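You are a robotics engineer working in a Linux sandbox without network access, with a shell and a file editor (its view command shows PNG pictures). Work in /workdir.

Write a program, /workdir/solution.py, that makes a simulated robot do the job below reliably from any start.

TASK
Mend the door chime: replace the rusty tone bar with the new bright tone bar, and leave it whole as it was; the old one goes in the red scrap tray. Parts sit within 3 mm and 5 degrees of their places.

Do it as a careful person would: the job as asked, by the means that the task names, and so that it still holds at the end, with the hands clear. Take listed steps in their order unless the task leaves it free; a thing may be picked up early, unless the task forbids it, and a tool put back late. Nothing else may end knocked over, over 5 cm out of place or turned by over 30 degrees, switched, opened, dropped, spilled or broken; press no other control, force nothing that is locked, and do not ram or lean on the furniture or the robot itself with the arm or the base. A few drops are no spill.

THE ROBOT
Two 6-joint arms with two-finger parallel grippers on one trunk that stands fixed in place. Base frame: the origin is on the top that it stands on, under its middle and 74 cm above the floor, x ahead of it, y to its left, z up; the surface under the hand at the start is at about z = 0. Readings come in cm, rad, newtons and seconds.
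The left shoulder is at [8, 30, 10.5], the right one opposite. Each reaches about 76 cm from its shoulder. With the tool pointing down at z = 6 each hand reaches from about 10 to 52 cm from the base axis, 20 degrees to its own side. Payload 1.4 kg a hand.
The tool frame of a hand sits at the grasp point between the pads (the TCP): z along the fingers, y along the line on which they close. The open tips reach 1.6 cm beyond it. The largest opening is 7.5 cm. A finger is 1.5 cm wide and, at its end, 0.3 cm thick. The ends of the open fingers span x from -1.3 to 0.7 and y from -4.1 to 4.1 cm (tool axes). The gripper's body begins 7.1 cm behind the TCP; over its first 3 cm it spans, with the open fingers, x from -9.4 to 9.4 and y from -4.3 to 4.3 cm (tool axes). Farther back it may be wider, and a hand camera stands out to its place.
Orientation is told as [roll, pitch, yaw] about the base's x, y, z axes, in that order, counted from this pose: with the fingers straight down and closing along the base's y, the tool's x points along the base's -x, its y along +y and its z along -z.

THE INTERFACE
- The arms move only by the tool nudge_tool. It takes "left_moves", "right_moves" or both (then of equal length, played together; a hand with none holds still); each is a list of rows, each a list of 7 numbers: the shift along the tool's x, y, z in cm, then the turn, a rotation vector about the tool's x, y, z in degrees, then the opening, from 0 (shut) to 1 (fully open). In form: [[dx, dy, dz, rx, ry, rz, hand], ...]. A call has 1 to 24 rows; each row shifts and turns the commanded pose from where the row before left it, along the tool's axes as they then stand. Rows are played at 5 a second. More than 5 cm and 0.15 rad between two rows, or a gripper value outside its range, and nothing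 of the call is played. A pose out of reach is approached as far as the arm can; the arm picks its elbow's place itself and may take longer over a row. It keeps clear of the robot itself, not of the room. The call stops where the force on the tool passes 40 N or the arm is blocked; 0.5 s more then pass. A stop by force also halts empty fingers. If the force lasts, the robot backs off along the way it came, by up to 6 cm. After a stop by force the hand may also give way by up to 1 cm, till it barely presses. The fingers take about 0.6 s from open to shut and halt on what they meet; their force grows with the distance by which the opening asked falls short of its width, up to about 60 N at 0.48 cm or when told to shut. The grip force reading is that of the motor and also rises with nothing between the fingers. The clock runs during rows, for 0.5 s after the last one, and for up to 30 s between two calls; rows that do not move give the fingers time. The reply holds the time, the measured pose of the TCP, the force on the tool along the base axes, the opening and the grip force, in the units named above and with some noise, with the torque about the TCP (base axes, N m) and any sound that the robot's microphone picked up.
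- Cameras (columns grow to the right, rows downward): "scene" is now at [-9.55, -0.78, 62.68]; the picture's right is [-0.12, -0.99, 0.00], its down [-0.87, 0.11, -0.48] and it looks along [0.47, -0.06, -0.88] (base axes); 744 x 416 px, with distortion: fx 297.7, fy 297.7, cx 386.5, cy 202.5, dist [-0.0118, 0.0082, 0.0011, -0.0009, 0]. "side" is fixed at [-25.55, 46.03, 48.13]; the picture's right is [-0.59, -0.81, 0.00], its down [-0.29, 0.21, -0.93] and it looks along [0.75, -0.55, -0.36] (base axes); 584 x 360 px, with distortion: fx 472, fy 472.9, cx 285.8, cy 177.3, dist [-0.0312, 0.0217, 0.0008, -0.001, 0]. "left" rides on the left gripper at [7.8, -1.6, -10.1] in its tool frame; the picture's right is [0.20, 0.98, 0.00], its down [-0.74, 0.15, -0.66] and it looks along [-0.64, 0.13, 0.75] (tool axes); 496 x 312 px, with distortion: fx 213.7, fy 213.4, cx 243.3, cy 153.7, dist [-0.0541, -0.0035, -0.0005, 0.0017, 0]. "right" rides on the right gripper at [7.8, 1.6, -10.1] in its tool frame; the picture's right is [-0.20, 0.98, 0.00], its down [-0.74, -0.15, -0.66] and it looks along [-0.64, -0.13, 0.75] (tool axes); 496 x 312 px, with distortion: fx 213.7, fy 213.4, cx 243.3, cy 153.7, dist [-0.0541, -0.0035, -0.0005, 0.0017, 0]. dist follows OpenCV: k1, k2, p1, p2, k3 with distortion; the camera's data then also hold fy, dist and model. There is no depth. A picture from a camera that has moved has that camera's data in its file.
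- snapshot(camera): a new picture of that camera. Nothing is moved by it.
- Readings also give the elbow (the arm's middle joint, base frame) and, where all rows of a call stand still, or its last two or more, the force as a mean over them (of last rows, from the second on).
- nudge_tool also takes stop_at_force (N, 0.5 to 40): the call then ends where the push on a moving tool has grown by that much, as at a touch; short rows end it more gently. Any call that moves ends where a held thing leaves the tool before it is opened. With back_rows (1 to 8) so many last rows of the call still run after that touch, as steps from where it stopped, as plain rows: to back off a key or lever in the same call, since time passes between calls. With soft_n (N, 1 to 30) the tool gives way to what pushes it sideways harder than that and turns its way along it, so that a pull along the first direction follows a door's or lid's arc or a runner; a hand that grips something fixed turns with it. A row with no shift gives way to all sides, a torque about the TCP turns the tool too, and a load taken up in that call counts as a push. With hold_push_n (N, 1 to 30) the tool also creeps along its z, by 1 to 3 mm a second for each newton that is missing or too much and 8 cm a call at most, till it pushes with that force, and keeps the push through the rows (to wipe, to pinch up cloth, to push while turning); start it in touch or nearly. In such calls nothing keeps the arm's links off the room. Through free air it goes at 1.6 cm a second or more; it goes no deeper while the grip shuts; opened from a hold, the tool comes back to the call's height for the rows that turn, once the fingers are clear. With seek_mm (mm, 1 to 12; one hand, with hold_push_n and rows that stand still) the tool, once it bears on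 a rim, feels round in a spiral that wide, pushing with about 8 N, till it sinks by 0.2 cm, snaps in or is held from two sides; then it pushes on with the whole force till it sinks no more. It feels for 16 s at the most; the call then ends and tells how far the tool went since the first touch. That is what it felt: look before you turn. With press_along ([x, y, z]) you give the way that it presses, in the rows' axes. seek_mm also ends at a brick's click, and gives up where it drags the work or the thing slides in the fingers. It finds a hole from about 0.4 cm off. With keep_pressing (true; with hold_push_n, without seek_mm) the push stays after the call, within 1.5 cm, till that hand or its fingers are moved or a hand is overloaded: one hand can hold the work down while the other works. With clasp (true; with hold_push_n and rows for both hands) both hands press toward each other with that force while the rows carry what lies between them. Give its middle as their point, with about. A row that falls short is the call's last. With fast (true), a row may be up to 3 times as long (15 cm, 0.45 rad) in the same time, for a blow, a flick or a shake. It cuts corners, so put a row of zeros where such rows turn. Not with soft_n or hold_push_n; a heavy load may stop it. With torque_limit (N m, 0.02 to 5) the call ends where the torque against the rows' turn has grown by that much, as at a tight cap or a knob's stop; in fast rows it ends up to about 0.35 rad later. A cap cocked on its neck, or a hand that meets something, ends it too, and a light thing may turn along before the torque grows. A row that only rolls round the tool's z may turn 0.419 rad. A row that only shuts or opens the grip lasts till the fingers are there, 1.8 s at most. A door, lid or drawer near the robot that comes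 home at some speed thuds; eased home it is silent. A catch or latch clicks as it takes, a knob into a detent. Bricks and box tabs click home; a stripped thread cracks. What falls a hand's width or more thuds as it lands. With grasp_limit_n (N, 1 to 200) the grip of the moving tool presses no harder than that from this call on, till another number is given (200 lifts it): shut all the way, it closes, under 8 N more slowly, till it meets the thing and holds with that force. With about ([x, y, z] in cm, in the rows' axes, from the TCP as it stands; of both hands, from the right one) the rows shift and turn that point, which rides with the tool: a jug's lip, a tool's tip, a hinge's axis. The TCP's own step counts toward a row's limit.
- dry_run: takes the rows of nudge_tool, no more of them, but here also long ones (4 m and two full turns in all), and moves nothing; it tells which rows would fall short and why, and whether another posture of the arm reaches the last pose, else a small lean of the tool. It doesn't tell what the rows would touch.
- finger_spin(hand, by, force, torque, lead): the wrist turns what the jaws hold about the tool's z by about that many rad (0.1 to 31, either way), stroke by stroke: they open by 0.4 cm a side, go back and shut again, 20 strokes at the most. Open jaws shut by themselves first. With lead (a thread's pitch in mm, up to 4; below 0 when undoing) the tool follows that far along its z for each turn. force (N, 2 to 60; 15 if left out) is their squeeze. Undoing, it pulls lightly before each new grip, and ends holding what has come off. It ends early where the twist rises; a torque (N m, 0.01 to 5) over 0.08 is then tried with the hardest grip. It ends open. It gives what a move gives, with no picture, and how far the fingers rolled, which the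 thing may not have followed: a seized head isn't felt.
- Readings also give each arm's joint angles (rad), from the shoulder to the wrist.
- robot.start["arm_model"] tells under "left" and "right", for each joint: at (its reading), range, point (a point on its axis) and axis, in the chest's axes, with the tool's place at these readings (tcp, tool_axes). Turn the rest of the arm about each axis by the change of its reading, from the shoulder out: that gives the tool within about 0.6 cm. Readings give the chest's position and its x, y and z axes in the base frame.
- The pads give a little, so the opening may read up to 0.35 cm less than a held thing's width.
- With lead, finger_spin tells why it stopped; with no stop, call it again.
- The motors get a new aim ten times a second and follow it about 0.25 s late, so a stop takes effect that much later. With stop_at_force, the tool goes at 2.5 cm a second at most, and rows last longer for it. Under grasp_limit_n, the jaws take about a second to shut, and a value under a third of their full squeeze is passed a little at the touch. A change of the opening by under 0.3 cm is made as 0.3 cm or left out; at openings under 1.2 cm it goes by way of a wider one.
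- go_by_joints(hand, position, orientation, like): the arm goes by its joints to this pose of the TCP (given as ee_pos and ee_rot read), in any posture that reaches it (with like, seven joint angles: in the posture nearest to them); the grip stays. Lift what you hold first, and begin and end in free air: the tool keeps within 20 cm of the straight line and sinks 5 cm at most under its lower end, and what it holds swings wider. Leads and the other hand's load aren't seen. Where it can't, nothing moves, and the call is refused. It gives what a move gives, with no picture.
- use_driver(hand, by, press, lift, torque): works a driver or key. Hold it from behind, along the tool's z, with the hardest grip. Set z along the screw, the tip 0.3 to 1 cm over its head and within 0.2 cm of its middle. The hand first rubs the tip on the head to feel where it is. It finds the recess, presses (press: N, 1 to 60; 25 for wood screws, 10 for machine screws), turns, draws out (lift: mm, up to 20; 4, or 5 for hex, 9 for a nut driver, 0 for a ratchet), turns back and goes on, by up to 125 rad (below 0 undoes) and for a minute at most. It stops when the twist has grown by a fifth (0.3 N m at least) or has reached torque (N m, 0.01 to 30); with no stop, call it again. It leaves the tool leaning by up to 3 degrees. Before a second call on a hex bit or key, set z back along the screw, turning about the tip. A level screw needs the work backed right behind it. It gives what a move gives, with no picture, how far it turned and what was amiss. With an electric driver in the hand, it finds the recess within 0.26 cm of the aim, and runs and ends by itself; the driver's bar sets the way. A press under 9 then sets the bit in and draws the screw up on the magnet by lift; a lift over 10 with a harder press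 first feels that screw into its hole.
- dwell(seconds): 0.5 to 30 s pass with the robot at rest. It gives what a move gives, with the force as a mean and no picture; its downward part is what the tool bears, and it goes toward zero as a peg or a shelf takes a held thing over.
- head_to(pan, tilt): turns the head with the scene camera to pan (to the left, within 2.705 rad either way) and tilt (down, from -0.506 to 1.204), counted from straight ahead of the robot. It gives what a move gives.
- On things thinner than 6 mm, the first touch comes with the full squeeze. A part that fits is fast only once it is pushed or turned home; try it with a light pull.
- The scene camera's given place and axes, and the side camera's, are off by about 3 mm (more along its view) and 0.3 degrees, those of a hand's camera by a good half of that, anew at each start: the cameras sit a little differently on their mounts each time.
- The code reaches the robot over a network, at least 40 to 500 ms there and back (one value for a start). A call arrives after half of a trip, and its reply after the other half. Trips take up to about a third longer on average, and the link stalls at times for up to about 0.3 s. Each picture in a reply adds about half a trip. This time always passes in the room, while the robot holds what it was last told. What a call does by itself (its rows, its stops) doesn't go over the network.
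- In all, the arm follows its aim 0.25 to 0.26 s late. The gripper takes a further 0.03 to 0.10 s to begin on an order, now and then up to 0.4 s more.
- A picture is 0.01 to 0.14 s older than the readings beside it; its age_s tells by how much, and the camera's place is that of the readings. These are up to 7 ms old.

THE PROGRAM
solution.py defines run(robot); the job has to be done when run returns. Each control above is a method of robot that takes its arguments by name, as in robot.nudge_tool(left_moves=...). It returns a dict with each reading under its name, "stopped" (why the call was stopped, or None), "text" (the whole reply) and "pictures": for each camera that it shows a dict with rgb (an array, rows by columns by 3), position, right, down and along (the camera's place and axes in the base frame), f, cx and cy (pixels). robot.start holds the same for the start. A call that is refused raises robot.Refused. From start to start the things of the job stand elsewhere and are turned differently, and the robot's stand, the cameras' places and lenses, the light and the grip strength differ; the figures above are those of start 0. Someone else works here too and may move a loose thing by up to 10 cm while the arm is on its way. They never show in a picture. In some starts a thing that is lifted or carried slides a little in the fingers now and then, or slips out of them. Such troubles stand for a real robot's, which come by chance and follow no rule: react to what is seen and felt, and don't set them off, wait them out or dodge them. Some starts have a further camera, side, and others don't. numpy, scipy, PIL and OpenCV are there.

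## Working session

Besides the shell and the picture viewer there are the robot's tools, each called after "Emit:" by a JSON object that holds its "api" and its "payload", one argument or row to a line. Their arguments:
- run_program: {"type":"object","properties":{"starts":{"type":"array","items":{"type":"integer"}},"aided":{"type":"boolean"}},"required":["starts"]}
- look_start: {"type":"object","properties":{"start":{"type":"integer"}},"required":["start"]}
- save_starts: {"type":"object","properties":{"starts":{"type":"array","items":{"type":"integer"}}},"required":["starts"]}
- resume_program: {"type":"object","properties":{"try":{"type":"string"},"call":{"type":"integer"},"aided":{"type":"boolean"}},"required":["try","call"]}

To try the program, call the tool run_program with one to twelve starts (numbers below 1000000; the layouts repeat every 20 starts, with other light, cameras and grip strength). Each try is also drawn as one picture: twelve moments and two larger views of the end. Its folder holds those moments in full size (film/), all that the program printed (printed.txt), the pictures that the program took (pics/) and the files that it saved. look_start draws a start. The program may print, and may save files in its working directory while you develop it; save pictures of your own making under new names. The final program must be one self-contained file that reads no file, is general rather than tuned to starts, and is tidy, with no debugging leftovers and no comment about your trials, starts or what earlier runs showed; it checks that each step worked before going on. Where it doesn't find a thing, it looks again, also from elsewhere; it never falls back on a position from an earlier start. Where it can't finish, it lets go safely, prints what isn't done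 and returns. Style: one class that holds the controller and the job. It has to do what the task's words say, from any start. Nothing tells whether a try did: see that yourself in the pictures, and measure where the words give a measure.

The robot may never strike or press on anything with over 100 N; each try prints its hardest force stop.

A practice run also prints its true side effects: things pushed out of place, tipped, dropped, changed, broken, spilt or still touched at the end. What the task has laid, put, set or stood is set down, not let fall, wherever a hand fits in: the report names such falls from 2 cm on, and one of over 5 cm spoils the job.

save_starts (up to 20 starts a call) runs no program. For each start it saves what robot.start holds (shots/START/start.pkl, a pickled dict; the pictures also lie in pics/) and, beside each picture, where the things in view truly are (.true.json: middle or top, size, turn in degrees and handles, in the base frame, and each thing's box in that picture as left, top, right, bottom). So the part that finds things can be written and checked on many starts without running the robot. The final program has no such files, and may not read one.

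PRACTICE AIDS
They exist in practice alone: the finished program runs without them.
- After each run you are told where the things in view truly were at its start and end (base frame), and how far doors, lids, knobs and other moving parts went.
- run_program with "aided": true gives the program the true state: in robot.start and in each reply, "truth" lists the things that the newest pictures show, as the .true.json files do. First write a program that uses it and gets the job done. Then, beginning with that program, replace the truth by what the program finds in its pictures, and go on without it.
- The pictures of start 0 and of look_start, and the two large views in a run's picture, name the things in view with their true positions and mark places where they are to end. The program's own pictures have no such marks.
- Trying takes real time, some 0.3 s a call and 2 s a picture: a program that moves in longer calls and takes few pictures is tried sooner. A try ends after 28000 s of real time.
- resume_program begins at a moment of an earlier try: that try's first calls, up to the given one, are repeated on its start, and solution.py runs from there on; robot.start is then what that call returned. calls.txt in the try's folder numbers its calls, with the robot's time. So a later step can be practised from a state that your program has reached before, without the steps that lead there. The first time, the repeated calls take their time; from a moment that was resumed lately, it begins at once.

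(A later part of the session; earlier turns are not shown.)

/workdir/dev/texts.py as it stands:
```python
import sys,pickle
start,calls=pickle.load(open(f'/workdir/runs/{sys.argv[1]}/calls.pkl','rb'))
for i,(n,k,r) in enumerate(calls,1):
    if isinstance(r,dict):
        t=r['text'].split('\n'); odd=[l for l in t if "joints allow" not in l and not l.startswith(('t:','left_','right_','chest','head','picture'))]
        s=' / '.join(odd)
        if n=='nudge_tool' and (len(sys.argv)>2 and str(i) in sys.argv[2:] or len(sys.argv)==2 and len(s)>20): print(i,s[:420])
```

```bash
cd /workdir && sed -n 1,440p src/d_job.py
```

```text
# ------------------------------------------------------------------------------------------------- the job

class ChimeRepair:
    """The controller of both arms and the job. A step that does not work raises RuntimeError."""

    FULL_OPENING, FULL_GRIP, SOFT_GRIP = 7.5, 200, 22
    LIGHT_PULL, FIRM_PUSH, HARDEST = 12, 20, 34
    HEADING = {"right": np.pi / 2, "left": -np.pi / 2}
    ATTEMPTS = 12

    def __init__(self, robot):
        self.robot, self.state, self.heard = robot, robot.start, ""
        self.chest = pose(self.state["chest position"], np.array(self.state["chest axes"]).T)
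        self.arms = {hand: self.new_arm(hand) for hand in self.HEADING}
        self.board = self.chime = None
        self.cover = self.new_thing("cover", COVER, (0, 0, COVER_SEAT), 3.6, COVER_ROOF + 0.25, entry=0.8, snaps=True)
        self.keepers = [self.new_thing("keeper", KEEPER, (BAR_X, y, KEEPER_SEAT), 1.6, 0.45,
                                       entry=PIN_TOP - KEEPER_SEAT, snaps=True) for y in (PIN_Y, -PIN_Y)]
        self.rusty, self.bright = [self.new_thing(name, body, (BAR_X, 0, BAR_SEAT), 2.2, -0.35, PIN_TOP - BAR_SEAT)
                                   for name, body in (("rusty bar", RUSTY_BAR), ("bright bar", BRIGHT_BAR))]
        self.tray = self.new_thing("scrap tray", TRAY)
        self.things = [self.cover, *self.keepers, self.rusty, self.bright, self.tray]

    @staticmethod
    def new_thing(name, body, seat=(0, 0, 0), width=0.0, grip_level=0.0, entry=0.0, snaps=False):
        """seat is its place in the chime, entry how far above that it is free, T its pose as last known."""
        height = max(solid.high[2] for solid in body)
        plan = Record(**{**vars(body[0]), "high": np.r_[body[0].high[:2], min(height, COVER_ROOF)]})
        return Record(name=name, body=body, plan=plan, height=height, seat=np.array(seat, float), width=width,
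                      grip_level=grip_level, entry=entry, snaps=snaps, small=body is KEEPER,
                      T=None, seated=False, fallen=False, in_hand=None, as_gripped=None, parking=None, missed=[])

    def new_arm(self, hand):
        view = make_view(self.robot.start["pictures"][hand])
        told_mount = inv(self.reading(hand)) @ view.camera
        return Record(model=self.state["arm_model"][hand], aim=self.reading(hand), held=None, resting=False,
                      rest=np.array([31, -43 * np.sin(self.HEADING[hand]), 14]), opening=self.state[hand + "_width"],
                      told_mount=told_mount, mount=told_mount, mount_cov=spread((0.1, 0.1, 0.25), (0.15, 0.15, 0.15)),
                      error=np.zeros(len(ERROR_PRIOR)), error_cov=ERROR_PRIOR.copy())

    def note(self, *words):
        pass

    # ---- where the hands are

    def reading(self, hand):
        axes = Rotation.from_euler("xyz", self.state[hand + "_ee_rot"]).as_matrix() @ FINGERS_DOWN
        return pose(self.state[hand + "_ee_pos"], axes)

    def lead(self, hand):
        """How far the commanded pose is ahead of the tool; it grows with the load."""
        return norm((self.arms[hand].aim - self.reading(hand))[:3, 3])

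    def error_map(self, hand, joints=None):
        joints = self.state[hand + "_joint angles"] if joints is None else joints
        return error_map(self.arms[hand].model, self.chest, joints)

    def tool(self, hand):
        """The tool's true pose, as far as it is known."""
        return self.reading(hand) @ twist(self.error_map(hand) @ self.arms[hand].error)

    def solve(self, hand, goal, spare=0.02):
        """The reading at which the tool truly stands nearest to goal, and how far it falls short of it."""
        arm = self.arms[hand]
        joints = np.r_[self.state[hand + "_joint angles"][:-1], 0]
        for _ in range(2):
            reading = goal @ inv(twist(self.error_map(hand, joints) @ arm.error))
            joints, miss = inverse(arm.model, self.chest, reading, joints, spare)
        return forward(arm.model, self.chest, joints)[0], miss

    def reaches(self, hand, goal, lift=0):
        """Whether the arm gets to goal and to that much above it, clear of itself and of what is beside the board."""
        shoulder, points = apply(self.chest, self.arms[hand].model["point"][1]), apply(goal, CAMERA_HULL)
        if norm((goal[:3, 3] - shoulder)[:2]) < 16 or (top_level([(KEEP_OUT, self.board)], points) > points[:, 2]).any():
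            return False
        return all(self.solve(hand, raised(goal, height), 0.04)[1] < 0.05 for height in {lift, 0})

    def scene(self, *but):
        """The board, the chime and all things of known place."""
        known = [thing for thing in self.things if thing.T is not None and not any(thing is other for other in but)]
        return [(BOARD, self.board), (CHIME, self.chime), *((thing.body, thing.T) for thing in known)]

    # ---- moving

    def play(self, hand, aims, step, **options):
        """Leads the commanded pose through aims in straight lines."""
        arm = self.arms[hand]
        opening = float(np.clip(arm.opening / self.FULL_OPENING, 0, 1))
        path, at = [], arm.aim
        for aim in aims:
            x = untwist(inv(at) @ aim)
            count = int(max(1, np.ceil(norm(x[:3]) / step), np.ceil(norm(x[3:]) / 0.12)))
            path += [at @ twist(x * (i + 1) / count) for i in range(count)]
            at = aim
        for first in range(0, len(path), 24):
            rows, before = [], self.reading(hand)
            for aim in path[first:first + 24]:
                x = untwist(inv(at if rows else arm.aim) @ aim)
                rows.append([*x[:3].tolist(), *np.degrees(x[3:]).tolist(), opening])
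                at = aim
            self.state = self.robot.nudge_tool(**{hand + "_moves": rows}, **options)
            self.heard += self.state.get("heard") or ""
            short = "out of reach" in self.state["text"]
            arm.aim = self.reading(hand) if self.state["stopped"] or short else at
            self.loosen(arm, norm((self.reading(hand) - before)[:3, 3]))
            if arm.held:
                self.check_hold(hand)
            if self.state["stopped"] or short and norm((path[-1] - arm.aim)[:3, 3]) > 1:
                raise RuntimeError(f"the {hand} hand was stopped")

    @staticmethod
    def loosen(arm, distance):
        """The play in the joints is known only until the arm moves on."""
        keep = np.r_[np.ones(len(arm.error) - 6), np.full(6, np.exp(-0.1 - distance))]
        arm.error *= keep
        arm.error_cov *= np.outer(keep, keep)
        arm.error_cov[-6:, -6:] += (1 - keep[-1] ** 2) * PLAY

    def holds(self, hand, thing):
        return self.state[hand + "_width"] > 0.4 * thing.width

    def check_hold(self, hand):
        arm = self.arms[hand]
        thing = arm.held
        thing.T = self.tool(hand) @ thing.in_hand
        if not self.holds(hand, thing) or "left the tool" in (self.state["stopped"] or ""):
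            arm.held, thing.fallen = None, True
            level = top_level(self.scene(thing), thing.T[:3, 3])
            thing.T = flat_pose((*thing.T[:2, 3], min(level, thing.T[2, 3])), yaw_of(thing.T))
            raise RuntimeError(f"the {thing.name} slipped out of the fingers")

    def check_way(self, hand):
        """Gives way where the arm has met something."""
        if self.lead(hand) > 1.7:
            self.play(hand, [self.reading(hand)], 1.0)
            self.arms[hand].aim = self.reading(hand)
            raise RuntimeError(f"the {hand} hand met something on its way")

    def move(self, hand, *goals, step=1.0):
        """Takes the tool through true poses in free air."""
        self.play(hand, [self.solve(hand, goal)[0] for goal in goals], step)
        self.note("move", hand, goals[-1][:3, 3])
        self.check_way(hand)

    def shift(self, hand, by, step=0.5):
        """Shifts the commanded pose, in the base's axes."""
        self.play(hand, [pose(by) @ self.arms[hand].aim], step)

    def steer(self, hand, goal, by, step):
        """Shifts the commanded pose and turns it so that the tool comes nearer to the axes of goal."""
        aim = self.arms[hand].aim
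        turn = Rotation.from_matrix(goal[:3, :3] @ self.tool(hand)[:3, :3].T) ** 0.7
        self.play(hand, [pose(aim[:3, 3] + by, turn.as_matrix() @ aim[:3, :3])], step)

    def settle(self, hand, goal, within):
        """Creeps against the joints' friction until the tool is at goal."""
        for _ in range(6):
            now = self.tool(hand)
            off = (goal - now)[:3, 3]
            off[2] *= abs(off[2]) > 0.15
            if norm(off) < within and norm(untwist(inv(now) @ goal)[3:]) < 0.1 * within + 0.005:
                break
            self.steer(hand, goal, 0.9 * off, 0.5)
            self.check_way(hand)
        self.note("settled", hand, goal[:3, 3])
        if norm((goal - self.tool(hand))[:3, 3]) > 1:
            raise RuntimeError(f"the {hand} hand does not get there")

    def sink(self, hand, goal, step=0.4):
        """Lowers the tool in line with goal until it is there or something bears it."""
        arm = self.arms[hand]
        free_aim = arm.aim
        for _ in range(40):
            off = (goal - self.tool(hand))[:3, 3]
            if off[2] > -0.07:
                return
            down = np.clip(-0.8 * off[2], 0.15, step)
            self.shift(hand, (*np.clip(0.7 * off[:2], -0.3, 0.3), -down))
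            self.note("sink", hand, goal[:3, 3])
            if (goal - self.tool(hand))[2, 3] - off[2] > 0.4 * down:
                free_aim = arm.aim
            elif (free_aim - arm.aim)[2, 3] > 0.85:
                self.play(hand, [raised(free_aim, -0.15)], 0.5)
                return
        raise RuntimeError(f"the {hand} hand does not get down")

    def push(self, hand, force, until=lambda: False):
        """Builds up a push straight down, or a pull if force is below 0; returns the aim that takes it back."""
        start, aim, way = self.tool(hand), self.arms[hand].aim, np.sign(force)
        wanted = self.state[hand + "_contact_force"][2] + force
        while not until() and abs(self.arms[hand].aim - aim)[2, 3] < 10:
            missing = way * (wanted - self.state[hand + "_contact_force"][2])
            if missing < 1:
                break
            aside = 0.5 * (start - self.tool(hand))[:2, 3]
            self.steer(hand, start, (*aside, -way * np.clip(missing / 8, 0.3, 0.7)), 0.3)
            self.note("push" if way > 0 else "pull", hand, *[self.state[h + "_contact_force"][2] for h in self.arms])
        return aim

    def bear_down(self, hand, force, until=lambda: False):
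        """Presses with the fingertips on what lies just under them; returns the aim that takes the push back.

        Each joint is led by as much as it yields to an upright force, so that the tips do not slide."""
        arm, joints = self.arms[hand], self.state[hand + "_joint angles"]
        slack, wanted = arm.aim, self.state[hand + "_contact_force"][2] + force
        T, J, _ = forward(arm.model, self.chest, joints)
        yields = -J.T @ np.r_[T[2, :3], np.cross(FINGERTIP, T[2, :3])] / STIFFNESS
        load, most = 0.0, min(force + 10, MOST_YIELD / abs(yields).max())
        while load < most and not until() and self.state[hand + "_contact_force"][2] < wanted - 1:
            load = min(load + np.clip(wanted - self.state[hand + "_contact_force"][2], 2, 6), most)
            led = forward(arm.model, self.chest, joints + load * yields)[0]
            self.play(hand, [raised(slack, -0.7) @ inv(T) @ led], 0.5)
            self.note("push", hand, load, *[self.state[h + "_contact_force"][2] for h in self.arms])
        return slack

    def travel(self, hand, goal):
        """Goes to goal on a path that clears everything, a held thing no higher than it has to be."""
        arm = self.arms[hand]
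        now = self.tool(hand)
        points = np.vstack([*fingers(max(arm.opening, self.state[hand + "_width"])), CAMERA_HULL])
        if arm.held:
            low, high = arm.held.plan.low, arm.held.plan.high
            grid = product(*(np.linspace(a, b, int((b - a) / 2.5) + 2) for a, b in zip(low, high)))
            points = np.vstack([points, apply(arm.held.in_hand, list(grid))])
        distance, angle = norm((goal - now)[:2, 3]), norm(untwist(inv(now) @ goal)[3:])
        step, margin = (1.5, 2.1) if arm.held else (2.5, 2.5)
        way = [between(now, goal, share) for share in np.linspace(0, 1, int(max(distance / step, angle / 0.1)) + 2)]
        swept = np.array([apply(T, points) for T in way])
        heights = np.array([T[2, 3] for T in way])
        lowest = heights + margin + (top_level(self.scene(arm.held), swept, 1.3) - swept[..., 2]).max(1)
        lowest = np.minimum(np.maximum.accumulate(lowest), np.maximum.accumulate(lowest[::-1])[::-1])
        way = [raised(T, lift) for T, lift in zip(way, np.maximum(lowest - heights, 0))]
        self.move(hand, *(way if distance > 1 or angle > 0.1 else []), goal, step=1.05 * step)

    def withdraw(self, hand):
        """Takes a hand out of the way."""
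        arm = self.arms[hand]
        if not arm.resting:
            turned = self.tool(hand) if arm.held else hand_pose(arm.rest, self.HEADING[hand], 10)
            self.travel(hand, pose(arm.rest, turned[:3, :3]))
            arm.resting = True

    def bring(self, hand, goal):
        """Travels to goal once the other hand is out of the way."""
        for other in self.arms:
            if other != hand:
                self.withdraw(other)
        self.arms[hand].resting = False
        self.travel(hand, goal)

    def go(self, hand, goal):
        """Takes the hand to goal and returns a picture from there."""
        self.bring(hand, goal)
        return self.look(hand)

    def set_jaws(self, hand, opening, squeeze=FULL_GRIP):
        arm = self.arms[hand]
        arm.opening = opening
        self.play(hand, [arm.aim], 1.0, grasp_limit_n=squeeze)

    # ---- looking

    def snapshot(self, camera):
        reply = self.robot.snapshot(camera=camera)
        self.heard += reply.get("heard") or ""
        return make_view(reply["pictures"][camera])

    def surroundings(self, view, *but):
        """The scene in the camera's frame."""
        return [(body, inv(view.camera) @ T) for body, T in self.scene(*but)]

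    def fit_bench(self, view, pivot, cov):
        """Fits the chime with the parts that are latched on it, and with the board unless it has moved on that."""
        latched = [thing for thing in self.things if thing.seated and thing is not self.bright]
        body = CHIME + [solid for thing in latched for solid in shifted(thing.body, thing.seat)]
        body += BOARD if self.chime is self.board else []
        found = fit(view, body, inv(view.camera) @ self.chime, pivot, cov, self.surroundings(view, *latched)[2:])
        found.good = found.score > 0.6 and found.support > 15 or found.score > 0.5 and found.support > 75
        return found

    def calibrate(self, hand, view):
        """Finds how the camera sits on the hand from where the fingers show."""
        arm = self.arms[hand]
        edges = finger_edges(self.state[hand + "_width"])
        found = refine(view, lambda T: edges, inv(arm.mount), np.eye(4), arm.mount_cov, reaches=(6, 4, 3, 2, 1.5, 1.5))
        if found.score > 0.7:
            arm.mount, arm.mount_cov = inv(found.T), found.cov

    def look(self, hand):
        """A picture from the hand, whose true pose is told from the bench in it."""
        arm = self.arms[hand]
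        view = self.snapshot(hand)
        mask_hand(view, arm.mount, self.state[hand + "_width"])
        reading, A = view.camera @ inv(arm.told_mount), self.error_map(hand)
        error, cov = A @ arm.error, A @ arm.error_cov @ A.T
        view.camera = reading @ twist(error) @ arm.mount
        if arm.held:
            arm.held.T = view.camera @ inv(arm.mount) @ arm.held.in_hand
        bench = self.fit_bench(view, inv(arm.mount), cov)
        if bench.good:
            gain = arm.error_cov @ A.T @ inv(cov)
            arm.error += gain @ (untwist(twist(error) @ inv(twist(bench.x))) - error)
            arm.error_cov -= gain @ (cov - bench.cov) @ gain.T
            view.camera = reading @ twist(A @ arm.error) @ arm.mount
        view.gain = colour_gain(view, self.surroundings(view))
        self.note("look", hand, view, bench)
        if bench.support > 15 and not bench.good:
            self.follow_chime(view)
        if arm.held:
            self.see_held(hand, view)
        return view

    def overview(self):
        """A picture from the head, with both hands out of the way."""
        for hand in self.arms:
            self.withdraw(hand)
        view = self.snapshot("scene")
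        bench = self.fit_bench(view, np.eye(4), spread((0.6, 0.6, 0.8), (0.5, 0.5, 0.5)))
        if bench.good:
            view.camera = self.chime @ inv(bench.T)
        view.gain = colour_gain(view, self.surroundings(view))
        self.note("look", "scene", view, bench)
        self.spot_tray(view)
        return view

    def fit_thing(self, thing, view, guess, shifts, degrees):
        """Fits a thing near guess; its leeway is given in level axes about its middle."""
        middle = flat_pose(apply(guess, (0, 0, thing.height / 2)), yaw_of(guess))
        found = fit(view, thing.body, inv(view.camera) @ guess, inv(view.camera) @ middle, spread(shifts, degrees),
                    self.surroundings(view, thing))
        found.pose = view.camera @ found.T
        self.note("see", thing, view, found)
        return found

    def see_held(self, hand, view):
        """Finds how the held thing sits between the fingers. One picture cannot tell the distance of a small
        thing, so that is taken to slide only downward."""
        arm = self.arms[hand]
        thing, tool = arm.held, view.camera @ inv(arm.mount)
        leeway = ((0.05, 0.04, 0.25), (0.3, 0.3, 0.3)) if thing.small else ((0.1, 0.25, 0.25), (4, 1, 1.5))
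        found = self.fit_thing(thing, view, tool @ thing.as_gripped, *leeway)
        if found.score > 0.55:
            thing.in_hand = inv(tool) @ found.pose
        thing.T = tool @ thing.in_hand

    def see(self, thing, view, guess, slack=0.4, least=0.7):
        """Looks for a resting thing close to guess; says whether at least that share of its outline is there."""
        rise, lean = (0.02, 0.2) if thing.small else (0.5 * slack, 2 * slack)
        found = self.fit_thing(thing, view, guess, (slack, slack, rise), (lean, lean, 8 * slack))
        if found.score > least and found.ends > 0.7 * least and found.support > 5:
            thing.T = found.pose
            return True
        return False

    def plausible(self, thing, view, T):
        """Whether a thing at T lies in the work area and inside nothing else. The rusty bar must also differ in
        colour from the brass one."""
        x, y, _ = apply(inv(self.board), T[:3, 3])
        if not (-30 < x < 16 and abs(y) < 37):
            return False
        if thing.small:
            middle, scene = apply(T, KEEPER_MIDDLE), self.scene(thing)
            keepers = [([solid for solid in body if solid.radius == thing.plan.radius], at) for body, at in scene]
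            return top_level(scene, middle) < middle[2] + 0.6 and not top_level(keepers, middle)
        across, along = np.meshgrid((-0.6, 0.6), np.linspace(-0.8, 0.8, 13))
        top = apply(T, np.dstack([across, along, np.ones_like(along)]) * thing.plan.high)
        sunk = top_level(self.scene(thing), top) - top[..., 2] + thing.plan.high[2] - thing.grip_level
        share = colour_share(view, thing.plan.colour, top, self.scene(thing))
        return sunk.max() < 1.0 and (thing is not self.rusty or np.nansum(share) > 0.62 * np.isfinite(share).sum())

    def spot(self, thing, view, middle, radius):
        """The likeliest poses, best first, of a thing that may lie anywhere and anyhow round middle."""
        def merit(found):
            return found.score + found.ends + 0.3 * np.log(found.support)

        scene, places = self.scene(thing), []
        if thing.small:
            leeway = (0.4, 0.4, 0.05), (0.3, 0.3, 15)
            choices = [keeper_poses(point, 4) for point in dark_spots(view, scene, middle, radius)]
        elif thing is self.tray:
            leeway = (1, 1, 0.05), (0.3, 0.3, 4)
            choices = [[T] for T in sweep(view, thing.plan, scene, middle, radius)]
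        else:
            leeway = (1, 1, 0.8), (5, 5, 4)
            choices = [[T, *(at_rest(thing.plan, scene, T @ pose((0, slide, 0))) for slide in (0, -2, 2, -4, 4))]
                       for T in sweep(view, thing.plan, scene, middle, radius)]
        for poses in choices:
            fits = [self.fit_thing(thing, view, guess, *leeway) for guess in poses]
            fits = [one for one in fits if one.score > 0.65 and one.ends > 0.5 and one.support > 8]
            places += sorted((one for one in fits if self.plausible(thing, view, one.pose)), key=merit)[-1:]
        return [found.pose for found in sorted(places, key=merit)[::-1][:2]]

    def spot_tray(self, view):
        self.tray.T = next(iter(self.spot(self.tray, view, self.chime[:3, 3], 40)), self.tray.T)

    def inspect(self, place, heights, beyond, heading=1.0, least_tilt=-10):
        """A picture of a place from the nearest free hand that gets its fingertips to one of those heights and that
        far beyond it, or None. heading is a share of the hand's usual one."""
        hands = sorted(self.arms, key=lambda hand: norm(self.arms[hand].rest[:2] - place[:2] + [0, 12]))
        for hand, height, tilt in product(hands, heights, range(least_tilt, 40, 10)):
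            yaw = heading * self.HEADING[hand]
            goal = hand_pose(np.r_[place[:2] + beyond * np.array([np.cos(yaw), np.sin(yaw)]), height], yaw, tilt)
            if not self.arms[hand].held and self.reaches(hand, goal):
                self.arms[hand].opening = self.FULL_OPENING
                return self.look(hand) if self.tries(self.bring, hand, goal) else None
        return None

    def survey(self, thing, place):
        """Looks for a thing round a place from higher up."""
        view = self.inspect(place, (14, 11, 8), -3)
        return self.spot(thing, view, place, 20) if view else []

    def guesses(self, thing):
        """Where to look for a thing: where it was, then wherever it shows from farther and farther away."""
        if thing.T is not None and (thing.small or not thing.fallen):
            yield thing.T
        last = (self.chime if thing.T is None else thing.T)[:3, 3]
        if thing is not self.tray:
            yield from self.survey(thing, last)
        yield from self.spot(thing, self.overview(), self.chime[:3, 3], 40)
        all_over = apply(self.board, list(product((6, -6), (-18, 0, 20), [0])))
        for place in [last + [4, 6, 0], last - [4, 6, 0], *all_over]:
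            yield from self.survey(thing, place)

    def locate(self, thing, visit):
        """Finds a loose thing and ends over it; visit(T) takes a hand there and returns its picture."""
        for guess in self.guesses(thing):
            for _ in range(3):
                view = visit(guess)
                if view is None:
                    break
                if self.see(thing, view, guess, 0.6, 0.6) and self.plausible(thing, view, thing.T):
                    return
                guess = next(iter(self.spot(thing, view, guess[:3, 3], 14)), None)
                if guess is None:
                    break
        raise RuntimeError(f"the {thing.name} is nowhere to be seen")

    def examine(self, keeper, middle):
```

```bash
cd /workdir && sed -n 441,900p src/d_job.py
```

```text
        """Tells from three sides how a keeper near middle stands or lies; says whether it is there at all."""
        views, points = [], []
        for viewpoint in ((3, 1, -10), (-3, 0, 20), (-3, 1, 20)):
            view = self.inspect(middle, [7.2], *viewpoint)
            for T in self.spot(keeper, view, middle, 3 if views else 6)[:1] if view else []:
                views.append(view)
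                points.append(apply(T, KEEPER_MIDDLE))
                middle = crossing(np.array([view.camera[:3, 3] for view in views]), np.array(points))
            if view and not views:
                break
        if len(views) < 2:
            return False
        fits = max(([self.fit_thing(keeper, view, T, (0.15, 0.15, 0.1), (2, 2, 7)) for view in views]
                    for T in keeper_poses(middle, 8)), key=lambda fits: sum(found.score for found in fits))
        axis = sum(found.pose[:3, 2] * found.support for found in fits)
        remembered = 0.01 * np.sign(axis @ keeper.T[:3, 2] + 1e-9)
        axis *= np.sign(remembered + sum(open_end(view, found.pose) for view, found in zip(views, fits)))
        lean = 90 * round(np.arccos(axis[2] / norm(axis)) / (np.pi / 2))
        level = top_level(self.scene(keeper), middle) + KEEPER_MIDDLE[2]
        T = keeper_pose((*middle[:2], level if abs(level - middle[2]) < 0.4 else middle[2]),
                        np.arctan2(axis[1], axis[0]), lean)
        self.note("EXAMINED", apply(inv(self.chime), middle).round(2), (axis / norm(axis)).round(2), np.round([(f.score, open_end(v, f.pose)) for v, f in zip(views, fits)], 2).tolist())
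        if np.mean([found.score for found in fits]) < 0.73 or not self.plausible(keeper, None, T):
            return False
        keeper.T = T
        return True

    def spot_chime(self, view, middle, radius, least):
        """The chime's pose if at least that share of its outline shows round middle, else None."""
        body = (shifted(COVER[:3], self.cover.seat) + CHIME[1:3] if self.cover.seated else CHIME) + BOARD[:2]
        for guess in sweep(view, body[0], [([block(99, 99, (-1, 0), WOOD)], np.eye(4))], middle, radius):
            T0 = inv(view.camera) @ guess
            found = fit(view, body, T0, T0, spread((0.8, 0.8, 0.3), (0.3, 0.3, 3)))
            if found.score > least:
                seen = view.camera @ found.T
                return flat_pose((*seen[:2, 3], 0), yaw_of(seen))
        return None

    def place_chime(self, T):
        self.chime = T
        for thing in self.things:
            if thing.seated:
                thing.T = T @ pose(thing.seat)
        self.keepers[0].parking = T @ pose((0, 8.1, BASE_TOP))
        self.keepers[1].parking = self.board @ pose((-6.5, -16.5, BOARD_TOP))

    def find_chime(self):
        """Finds the closed chime with the head camera, turning the head if need be; returns the picture."""
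        view = make_view(self.robot.start["pictures"]["scene"])
        for pan in (0, -0.5, 0.5, None):
            view.gain = np.full(3, np.percentile(view.rgb.min(2), 97) / np.mean(WHITE))
            self.board = self.spot_chime(view, np.array([38, 0]), 45, 0.6)
            if self.board is not None:
                self.place_chime(self.board)
                return view
            if pan is not None:
                self.state = self.robot.head_to(pan=pan, tilt=0.9)
                view = self.snapshot("scene")
        raise RuntimeError("the chime is nowhere to be seen")

    def follow_chime(self, view):
        """Looks whether the chime shows somewhere else than it is thought to be."""
        T = self.spot_chime(view, self.chime[:3, 3], 12, 0.65)
        if T is not None and gap(self.chime, T) > 1:
            self.place_chime(T)
            raise RuntimeError("the chime has moved")

    # ---- handling

    def clash(self, thing, tool):
        """How deep the hand, open for a thing and at that pose, would reach into anything else."""
        points = apply(tool, hand_points(thing.width + 1.1))
        return max(0, (top_level(self.scene(thing), points, 0.15) - points[:, 2]).max())

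    @staticmethod
    def misses(thing, tool):
        """How often the hand has missed a thing in a pose like that."""
        return sum(gap(tool, missed, 2.5) < 1.2 for missed in thing.missed)

    def plan_grip(self, thing, T, target):
        """How to take a thing to target: the hand, the thing's pose (turned as its symmetry allows) and the tool's
        pose in it."""
        options = []
        turns = np.radians(range(0, 360, 30) if thing.small else (0, 180))
        tilts = range(20 if thing.small and thing.seated else 5, 40, 5)  # leaves room for the hand that steadies
        places = [0] if thing.small else [0, -2, 2] if thing.seated or thing is self.cover else range(-6, 7, 2)
        for hand, turn, tilt, along in product(self.arms, turns, tilts, places):
            turned = (flat_pose(T[:3, 3], yaw_of(self.chime)) if thing.small else T) @ flat_pose(yaw=turn)
            tip = np.array([0, along, thing.grip_level + 0.5 * np.sin(np.radians(tilt))])
            grip = hand_pose(tip, self.HEADING[hand], tilt)
            clash = self.clash(thing, turned @ grip)
            cost = tilt + 25 * abs(yaw_of(inv(self.chime) @ turned)) + 20 * (hand == "left")
            cost += 30 * abs(along) ** 0.5 + 100 * clash + 40 * self.misses(thing, turned @ grip)
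            grip = raised(grip, min(clash, max(0, -thing.grip_level)))
            options.append((cost, hand, turned, grip, thing.parking if abs(along) > 3 else target))
        for _, hand, turned, grip, end in sorted(options, key=lambda option: option[0]):
            if self.reaches(hand, turned @ grip, 4) and self.reaches(hand, end @ grip, 4):
                return Record(hand=hand, T=turned, grip=grip)
        raise RuntimeError(f"no hand can take the {thing.name} to its place")

    def turning_poses(self, keeper, hand):
        """Poses for leaving a keeper, each with its cost. Beside the chime the right hand has room to tilt both
        ways; the left one only hands the keeper over."""
        spots = [(apply(self.chime, HANDOVER_PLACE) + KEEPER_MIDDLE, self.HEADING[hand])]
        if hand == "right":
            spots = product(apply(self.board, TURNING_PLACES) + KEEPER_MIDDLE, np.radians([80, 90, 70]))
        poses = []
        for middle, yaw in spots:
            tools = [hand_pose(middle, yaw, tilt) @ pose((0, 0, 0.4)) for tilt in TILTS]
            reached = [tool for tool in tools if self.reaches(hand, tool)]
            cramped = 10 * (len(tools) - len(reached))
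            poses += [(tool, cramped + 400 * self.clash(keeper, tool) + 10 * tool[2, 2]) for tool in reached]
        return poses

    def plan_turn(self, keeper):
        """The hand, and its poses for taking a keeper and leaving it, that bring it nearest to standing upright."""
        def unfinished(T):
            quarters, rest = divmod(lean_of(T) + 45, 90)
            return 150 * quarters + 0.1 * (rest - 45) ** 2

        middle, bearing = apply(keeper.T, KEEPER_MIDDLE), np.arctan2(keeper.T[1, 2], keeper.T[0, 2])
        for hand in self.arms:
            leaves, options = self.turning_poses(keeper, hand), []
            for side, askew, tilt, depth in product(range(0, 360, 90), range(-30, 31, 15), TILTS, (0.4, 0.1)):
                yaw = np.angle(np.exp(1j * (bearing + np.radians(side + askew))))
                take = hand_pose(middle, yaw, tilt) @ pose((0, 0, depth))
                effort = 400 * self.clash(keeper, take) + 0.15 * askew ** 2 + 100 * (0.4 - depth) + 0.2 * abs(tilt)
                effort += 5 * abs(yaw - self.HEADING[hand]) + 40 * abs(take[:3, 1] @ keeper.T[:3, 2])
                effort += 60 * self.misses(keeper, take)
                costs = [cost + unfinished(leave @ inv(take) @ keeper.T) for leave, cost in leaves]
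                if leaves and effort < 400 and abs(yaw) < 2.6:
                    options.append((effort + min(costs), take, leaves[np.argmin(costs)][0]))
            for _, take, leave in sorted(options, key=lambda option: option[0]):
                if self.reaches(hand, take, 1):
                    return hand, take, leave
        raise RuntimeError("no hand can take the keeper where it lies")

    def stand_up(self, keeper):
        """Finds a fallen keeper and turns it, a quarter at a time, until it stands on its open end."""
        for _ in range(self.ATTEMPTS):
            if not any(self.examine(keeper, apply(T, KEEPER_MIDDLE)) for T in self.guesses(keeper)):
                raise RuntimeError("the keeper is nowhere to be seen")
            if lean_of(keeper.T) < 45:
                return
            hand, take, leave = self.plan_turn(keeper)
            self.note("TURN", hand, *[np.round(Rotation.from_matrix(T[:3, :3] @ FINGERS_DOWN).as_euler("ZXY", degrees=True)) for T in (take, leave)])
            self.arms[hand].opening, keeper.fallen = keeper.width + 1.6, True
            self.go(hand, raised(take, 4))
            self.grasp(hand, keeper, inv(keeper.T) @ take)
            self.go(hand, raised(leave, 1))
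            self.sink(hand, raised(leave, -1))
            self.let_go(hand)
        raise RuntimeError("the keeper does not stay upright")

    def approach(self, thing, target):
        """Brings an open hand over a thing; returns the plan of the grip."""
        def over(plan):
            return raised(plan.T @ plan.grip, thing.height - thing.grip_level + 2.5)

        def visit(T):
            plan = self.plan_grip(thing, T, target)
            self.arms[plan.hand].opening = thing.width + 1.6
            return self.go(plan.hand, over(plan))

        if thing.seated:
            visit(thing.T)
        elif thing.small:
            if thing.fallen or not self.see(thing, visit(thing.T), thing.T):
                self.stand_up(thing)
        else:
            self.locate(thing, visit)
        thing.fallen = False
        plan = self.plan_grip(thing, thing.T, target)
        if gap(self.tool(plan.hand), over(plan)) > 2.5:
            visit(thing.T)
        thing.T = plan.T
        return plan

    def grasp(self, hand, thing, grip):
        """Takes hold of a thing from close above it; grip is the tool's pose in the thing's frame."""
        arm = self.arms[hand]
        above = thing.height - thing.grip_level + 0.4
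        self.move(hand, raised(thing.T @ grip, above))
        view = self.look(hand)
        if not thing.seated and not self.see(thing, view, thing.T, 0.3, 0.5):
            raise RuntimeError(f"the {thing.name} is no longer in its place")
        arm.opening = thing.width + 1.1
        self.settle(hand, raised(thing.T @ grip, above), 0.15)
        goal = thing.T @ grip
        thing.missed.append(goal)
        tips = apply(goal, FINGERTIP + np.outer((-0.5, 0.5), (0, arm.opening, 0)))
        on_the_flat = (tips[:, 2] - top_level(self.scene(thing), tips)).max() < 0.25
        self.sink(hand, raised(goal, -0.4 * on_the_flat), 0.6)
        if (self.tool(hand) - goal)[2, 3] > 0.5:
            raise RuntimeError(f"the fingers did not get down beside the {thing.name}")
        self.set_jaws(hand, 0, self.SOFT_GRIP if thing.small and not thing.seated else self.FULL_GRIP)
        self.note("gripped", hand)
        if abs(self.state[hand + "_width"] - thing.width + 0.1) > 0.4:
            thing.seated &= thing.snaps
            raise RuntimeError(f"the fingers missed the {thing.name}")
        thing.missed.clear()
        view = self.look(hand)
        shows_well = thing is self.cover or thing is self.bright
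        if not thing.seated and not self.see(thing, view, thing.T, 0.15) and shows_well:
            raise RuntimeError(f"the {thing.name} has shifted")
        thing.as_gripped = inv(self.tool(hand)) @ thing.T
        thing.as_gripped[1, 3] -= apply(thing.as_gripped, (0, 0, max(thing.grip_level, 0) + 0.4))[1]
        thing.in_hand = thing.as_gripped
        if thing.seated:
            self.draw_off(hand, thing)
        arm.held, along = thing, apply(grip, FINGERTIP)[1]
        if abs(along) > 3:
            self.draw_out(hand, thing, np.sign(along) * thing.T[:3, 1] * [1, 1, 0])
            raise RuntimeError(f"the {thing.name} is held by its end and has to be taken anew")

    def pull(self, hand, thing, force):
        """Pulls a gripped part straight up with that force at the most; says whether it has come off."""
        def risen():
            return self.tool(hand)[2, 3] > start + 0.6

        start, self.heard = self.tool(hand)[2, 3], ""
        slack = self.push(hand, -force, lambda: "pop" in self.heard or risen())
        if "pop" in self.heard or risen() and self.lead(hand) < 1.3 and self.holds(hand, thing):
            return True
        self.play(hand, [slack], 0.5)
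        return False

    def steady(self, hand, thing):
        """Holds the chime down by the front of its plate, leaning away from the hand that grips a part.
        Returns the aim that takes the push back."""
        arm, side = self.arms[hand], -np.sign(self.HEADING[hand])
        y = side * min(side * thing.seat[1] + thing.plan.high[1] + 8.7, 13.3)
        goal = self.chime @ hand_pose(np.array([-7.3, y, PLATE_TOP + 0.6]), 0, 15, 27 * side)
        arm.opening, arm.resting = 0, False
        self.travel(hand, pose((0, 6 * side, 6)) @ goal)
        self.look(hand)
        self.move(hand, pose((0, side, 2.5)) @ goal)
        self.look(hand)
        self.move(hand, goal)
        self.settle(hand, goal, 0.2)
        return self.bear_down(hand, self.FIRM_PUSH)

    def draw_off(self, hand, thing):
        """Draws a gripped part off its seat; if it sits tight, the other hand holds the chime down."""
        arm, start = self.arms[hand], self.tool(hand)
        helper, slack = next(other for other in self.arms if other != hand), None
        if not self.pull(hand, thing, self.LIGHT_PULL):
            slack = self.steady(helper, thing)
            if not self.pull(hand, thing, self.HARDEST):
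                raise RuntimeError(f"the {thing.name} does not come off")
        thing.seated, arm.held = False, thing
        self.move(hand, raised(start, max(thing.entry + 0.6, (self.tool(hand) - start)[2, 3])), step=0.5)
        if slack is not None:
            self.play(helper, [slack, raised(slack, 3)], 1.0)

    def draw_out(self, hand, bar, way):
        """Slides a held bar that way until none of it is under the plungers."""
        rim = apply(bar.T, np.array(list(product((-1, 1), np.linspace(-1, 1, 14), [0]))) * bar.plan.high)
        far = 0
        while (abs(apply(inv(self.chime), rim + far * way)) < UNDER_PLUNGERS).all(1).any():
            far += 1
        self.move(hand, pose(far * way + [0, 0, 0.4]) @ self.tool(hand), step=0.5)

    def carry(self, hand, T):
        return self.go(hand, T @ inv(self.arms[hand].held.in_hand))

    def let_go(self, hand):
        """Opens the fingers, draws them up and returns a picture from there."""
        arm = self.arms[hand]
        thing, arm.held = arm.held, None
        self.set_jaws(hand, thing.width + 1.1)
        self.move(hand, raised(self.tool(hand), thing.height - thing.grip_level + 2))
        return self.look(hand)

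    def lay(self, hand, T):
        """Sets the held thing down at T and sees that it stands there."""
        thing = self.arms[hand].held
        self.carry(hand, raised(T, 0.7 - 2 * min(0, thing.grip_level)))
        self.sink(hand, raised(T, -1.0) @ inv(thing.in_hand))
        thing.T = flat_pose((*thing.T[:2, 3], T[2, 3]), yaw_of(thing.T))
        view = self.let_go(hand)
        if not (self.see(thing, view, thing.T) or thing is self.rusty and self.plausible(thing, view, thing.T)):
            thing.fallen = True
            raise RuntimeError(f"the {thing.name} is not where it was set down")

    def thread(self, hand, thing, home):
        """Lowers the held part onto its seat, trying again a little aside where it stands on something."""
        self.carry(hand, raised(home, thing.entry + 0.8))
        for aside in ((0, 0), (0, 0), (0, 1), (0, -1), (1, 0), (-1, 0), (0, 2), (0, -2)):
            aim = home @ pose((0.12 * aside[0], 0.12 * aside[1], 0))
            for _ in range(2):
                self.settle(hand, raised(aim, thing.entry + 0.3) @ inv(thing.in_hand), 0.06)
                self.look(hand)
                if norm((aim - thing.T)[:2, 3]) < 0.08:
                    break
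            self.sink(hand, raised(aim, -1.0) @ inv(thing.in_hand), 0.3)
            view = self.look(hand)
            if (thing.T - home)[2, 3] < 0.5 * thing.entry and lean_of(thing.T) < 6:
                return
            if thing.small:
                on_pin = raised(thing.T, PIN_TOP - 0.05 - thing.T[2, 3])
                found = self.fit_thing(thing, view, on_pin, (0.2, 0.2, 0.03), (0.3, 0.3, 0.3))
                if found.score > 0.7:
                    thing.in_hand = thing.as_gripped = self.arms[hand].mount @ found.T
            self.shift(hand, (0, 0, 1.0))
        raise RuntimeError(f"the {thing.name} does not go on")

    def snapped(self):
        return "snap" in self.heard

    def press(self, hand, thing):
        """Pushes a part home with the shut fingertips."""
        axes = self.tool(hand)[:3, :3]
        above = pose(apply(thing.T, (0, 0, thing.height + 0.6)) - axes @ FINGERTIP, axes)
        self.set_jaws(hand, 0)
        self.move(hand, above)
        self.settle(hand, above, 0.15)
        self.play(hand, [self.bear_down(hand, self.HARDEST, self.snapped)], 1.0)
        self.shift(hand, (0, 0, 1.5), 1.0)
        self.arms[hand].opening = thing.width + 1.1

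    def free_hands(self):
        """Sets down whatever is held and lifts the open fingers clear."""
        for hand, arm in self.arms.items():
            if arm.held and not arm.held.fallen:
                self.tries(self.lay, hand, arm.held.parking)
            if arm.held:
                arm.held.fallen = True
                self.sink(hand, raised(self.tool(hand), -arm.held.T[2, 3] - 1))
                self.let_go(hand)
            if not arm.resting:
                self.set_jaws(hand, min(self.state[hand + "_width"] + 1.1, self.FULL_OPENING))
                self.move(hand, raised(self.tool(hand), 4))

    # ---- the steps

    def pick(self, thing, target):
        """Picks a thing up with a hand that can take it to target, and returns that hand."""
        plan = self.approach(thing, target)
        self.grasp(plan.hand, thing, plan.grip)
        return plan.hand

    def prepare(self):
        """Finds the chime and the tray, and chooses where parts are to wait."""
        for hand in self.arms:
            self.calibrate(hand, make_view(self.robot.start["pictures"][hand]))
        for thing in (self.cover, self.rusty, *self.keepers):
            thing.seated = True
        view = self.find_chime()
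        view.gain = colour_gain(view, self.surroundings(view))
        self.bright.T = self.bright.parking = self.chime @ pose(RESTS)
        front = self.chime[0, 3] - 17.8
        self.cover.parking, self.rusty.parking = flat_pose((front, -6, 0)), flat_pose((front + 4, 14, 0))
        self.spot_tray(view)
        if self.tray.T is None:
            self.tray.T = next(self.guesses(self.tray), None)
        if self.tray.T is None:
            raise RuntimeError("the scrap tray is nowhere to be seen")

    def park(self, thing):
        self.lay(self.pick(thing, thing.parking), thing.parking)

    def scrap(self, thing):
        """Lays a thing in the tray."""
        def place(tray):
            turn = np.pi * round(yaw_of(inv(self.chime) @ tray) / np.pi)
            return flat_pose(apply(tray, (0, 0, TRAY_FLOOR)), yaw_of(tray) + turn)

        plan = self.approach(thing, place(self.tray.T))
        if (abs(apply(inv(self.tray.T) @ thing.T, corners(thing.plan))) < (5.5, 8.5, 2.2)).all():
            return
        self.grasp(plan.hand, thing, plan.grip)
        self.locate(self.tray, lambda tray: self.carry(plan.hand, raised(place(tray), self.tray.height + 0.8)))
        self.lay(plan.hand, place(self.tray.T))

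    def mount(self, thing):
        """Puts a part on its seat, presses it home if it snaps, and sees that it sits there."""
        home = self.chime @ pose(thing.seat)
        hand = self.pick(thing, home)
        self.heard = ""
        self.thread(hand, thing, home)
        if thing.small:
            self.play(hand, [self.push(hand, self.FIRM_PUSH, self.snapped)], 1.0)
        seen = self.see(thing, self.let_go(hand), home, 0.3, 0.5)
        if not seen or norm((thing.T - home)[:3, 3]) > 0.5 or lean_of(thing.T) > 3:
            thing.fallen = not seen
            raise RuntimeError(f"the {thing.name} is not on its seat")
        if thing.snaps and not self.snapped():
            self.press(hand, thing)
            if not self.snapped():
                raise RuntimeError(f"the {thing.name} did not snap in")
        thing.T, thing.seated = home, True

    def tries(self, action, *arguments):
        """Says whether an action went through, and prints the mishap if not."""
        try:
            action(*arguments)
        except (RuntimeError, self.robot.Refused) as mishap:
            print(f"{str(mishap).capitalize()}.")
            self.note("MISHAP", mishap)
            return False
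        return True

    def attempt(self, step, *things):
        """Does a step, beginning it anew after a mishap; says whether it is done."""
        for _ in range(self.ATTEMPTS):
            if self.tries(step, *things):
                return True
            self.tries(self.free_hands)
        return False

    def run(self):
        steps = [("find the chime", self.prepare),
                 ("take the cover off", self.park, self.cover),
                 *(("take a keeper off", self.park, keeper) for keeper in self.keepers),
                 ("put the rusty bar in the tray", self.scrap, self.rusty),
                 ("put the bright bar on", self.mount, self.bright),
                 *(("put a keeper on", self.mount, keeper) for keeper in self.keepers[::-1]),
                 ("put the cover on", self.mount, self.cover)]
        while steps and self.attempt(*steps[0][1:]):
            steps.pop(0)
        for hand in self.arms:
            self.attempt(self.withdraw, hand)
        print("Not done: " + ", ".join(step[0] for step in steps) + "." if steps else "The chime is mended.")


def run(robot):
    ChimeRepair(robot).run()
```

```bash
cd /workdir && cat dev/exp_drop.py; cat dev/sum.sh; ls runs | tail -12; grep -n -E "MISHAP|DROP|STOP|HEARD" runs/025*34*/log.txt | head -40
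```

```text
class Drop(Dev):
    CHANCE={'keeper':0.7,'cover':0,'rusty bar':0,'bright bar':0}; MOST=2; LIFT=1.0; SALT=0; TIP=1.4
    def move(s,hand,*goals,step=1.0):
        arm=s.arms[hand]; t=arm.held
        if not hasattr(s,'rng'): s.rng=np.random.default_rng(s.SALT+int(abs(sum(s.robot.start['left_ee_pos'])*1000))); s.drops=0
        if t and len(goals)>2 and s.drops<s.MOST and not t.fallen and s.rng.random()<s.CHANCE[t.name]:
            s.drops+=1; n=s.rng.integers(1,len(goals)-1)
            side=0.5*s.TIP*s.rng.choice([-1,1])
            if t.small: goals=[raised(g,0.7)@twist([0,0,0,side,-0.6*s.TIP,0]) for g in [goals[n]]*4]; n=2
            s.play(hand,[s.solve(hand,raised(g,s.LIFT))[0] for g in goals[:n]],step)
            s.note('DROP',hand,t.name); arm.opening=t.width+1.2
            s.play(hand,[s.solve(hand,raised(g,s.LIFT))[0] for g in goals[n:n+2]],step)
            s.set_jaws(hand,0)
            raise RuntimeError('drop failed')
        super().move(hand,*goals,step=step)
Drop.ATTEMPTS=22; Dev=Drop
cd /workdir; for d in runs/$1*; do echo "== $d"; grep -E "DROP|MISHAP|EXAM|TURN|STOP|Traceback|Error|REFUSED" $d/log.txt | sed -E 's/ lead.* w / w /' | cut -c1-170 | head -${2:-30}; python3 dev/texts.py $(basename $d) | grep "out of reach" | head -4 | sed 's/out of reach, approached as far as the arm can//' | cut -c1-170; done
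021_start52
022_start20
022_start26
022_start28
023_start20
023_start27
023_start28
024_start21
024_start28
024_start34
025_start21
025_start34
17: 14   HEARD pop
44: 40   HEARD pop
84: 81   HEARD pop
112:109 134.1 DROP l tip [-3.28 10.37 6.44] lead [0.16 -0.13 0.29] F [0.5 -1.3 -0.3] w 2.11 thing [-3.27 10.39 6.80][0.3 0.3 -0.2] rusty bar
113:111 136.0 MISHAP the rusty bar slipped out of the fingers
157:129 169.2 DROP l tip [-2.60 18.86 6.03] lead [0.06 0.18 0.17] F [1.2 -0.5 -1.1] w 2.11 thing [-2.59 18.98 6.42][-6.6 1.7 1.1] rusty bar
158:131 171.3 MISHAP the rusty bar slipped out of the fingers
198:145 187.4 DROP l tip [-1.84 24.80 5.25] lead [0.04 -0.04 -0.01] F [-0.9 0.7 -0.4] w 2.11 thing [-1.84 24.69 5.58][-5.0 0.1 -0.4] rusty bar
199:147 189.4 MISHAP the rusty bar slipped out of the fingers
272:191 235.1 DROP r tip [-3.31 -14.52 4.65] lead [0.02 0.05 0.13] F [-0.5 -0.9 -0.6] w 2.11 thing [-3.31 -14.51 5.21][-0.3 -0.2 0.7] bright bar
273:193 237.2 MISHAP the bright bar slipped out of the fingers
310:205 251.2 MISHAP the fingers did not get down beside the bright bar
321:218 263.9 MISHAP the fingers did not get down beside the bright bar
333:229 275.7 MISHAP the fingers did not get down beside the bright bar
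348:243 289.2 DROP r tip [-3.55 -14.99 4.35] lead [0.20 0.04 0.30] F [-1.1 -1.0 -1.2] w 2.11 thing [-3.82 -13.13 4.83][5.8 -0.2 7.8] bright bar
349:245 291.3 MISHAP the bright bar slipped out of the fingers
454:325   HEARD snap
496:362   HEARD snap
548:414   HEARD snap
```

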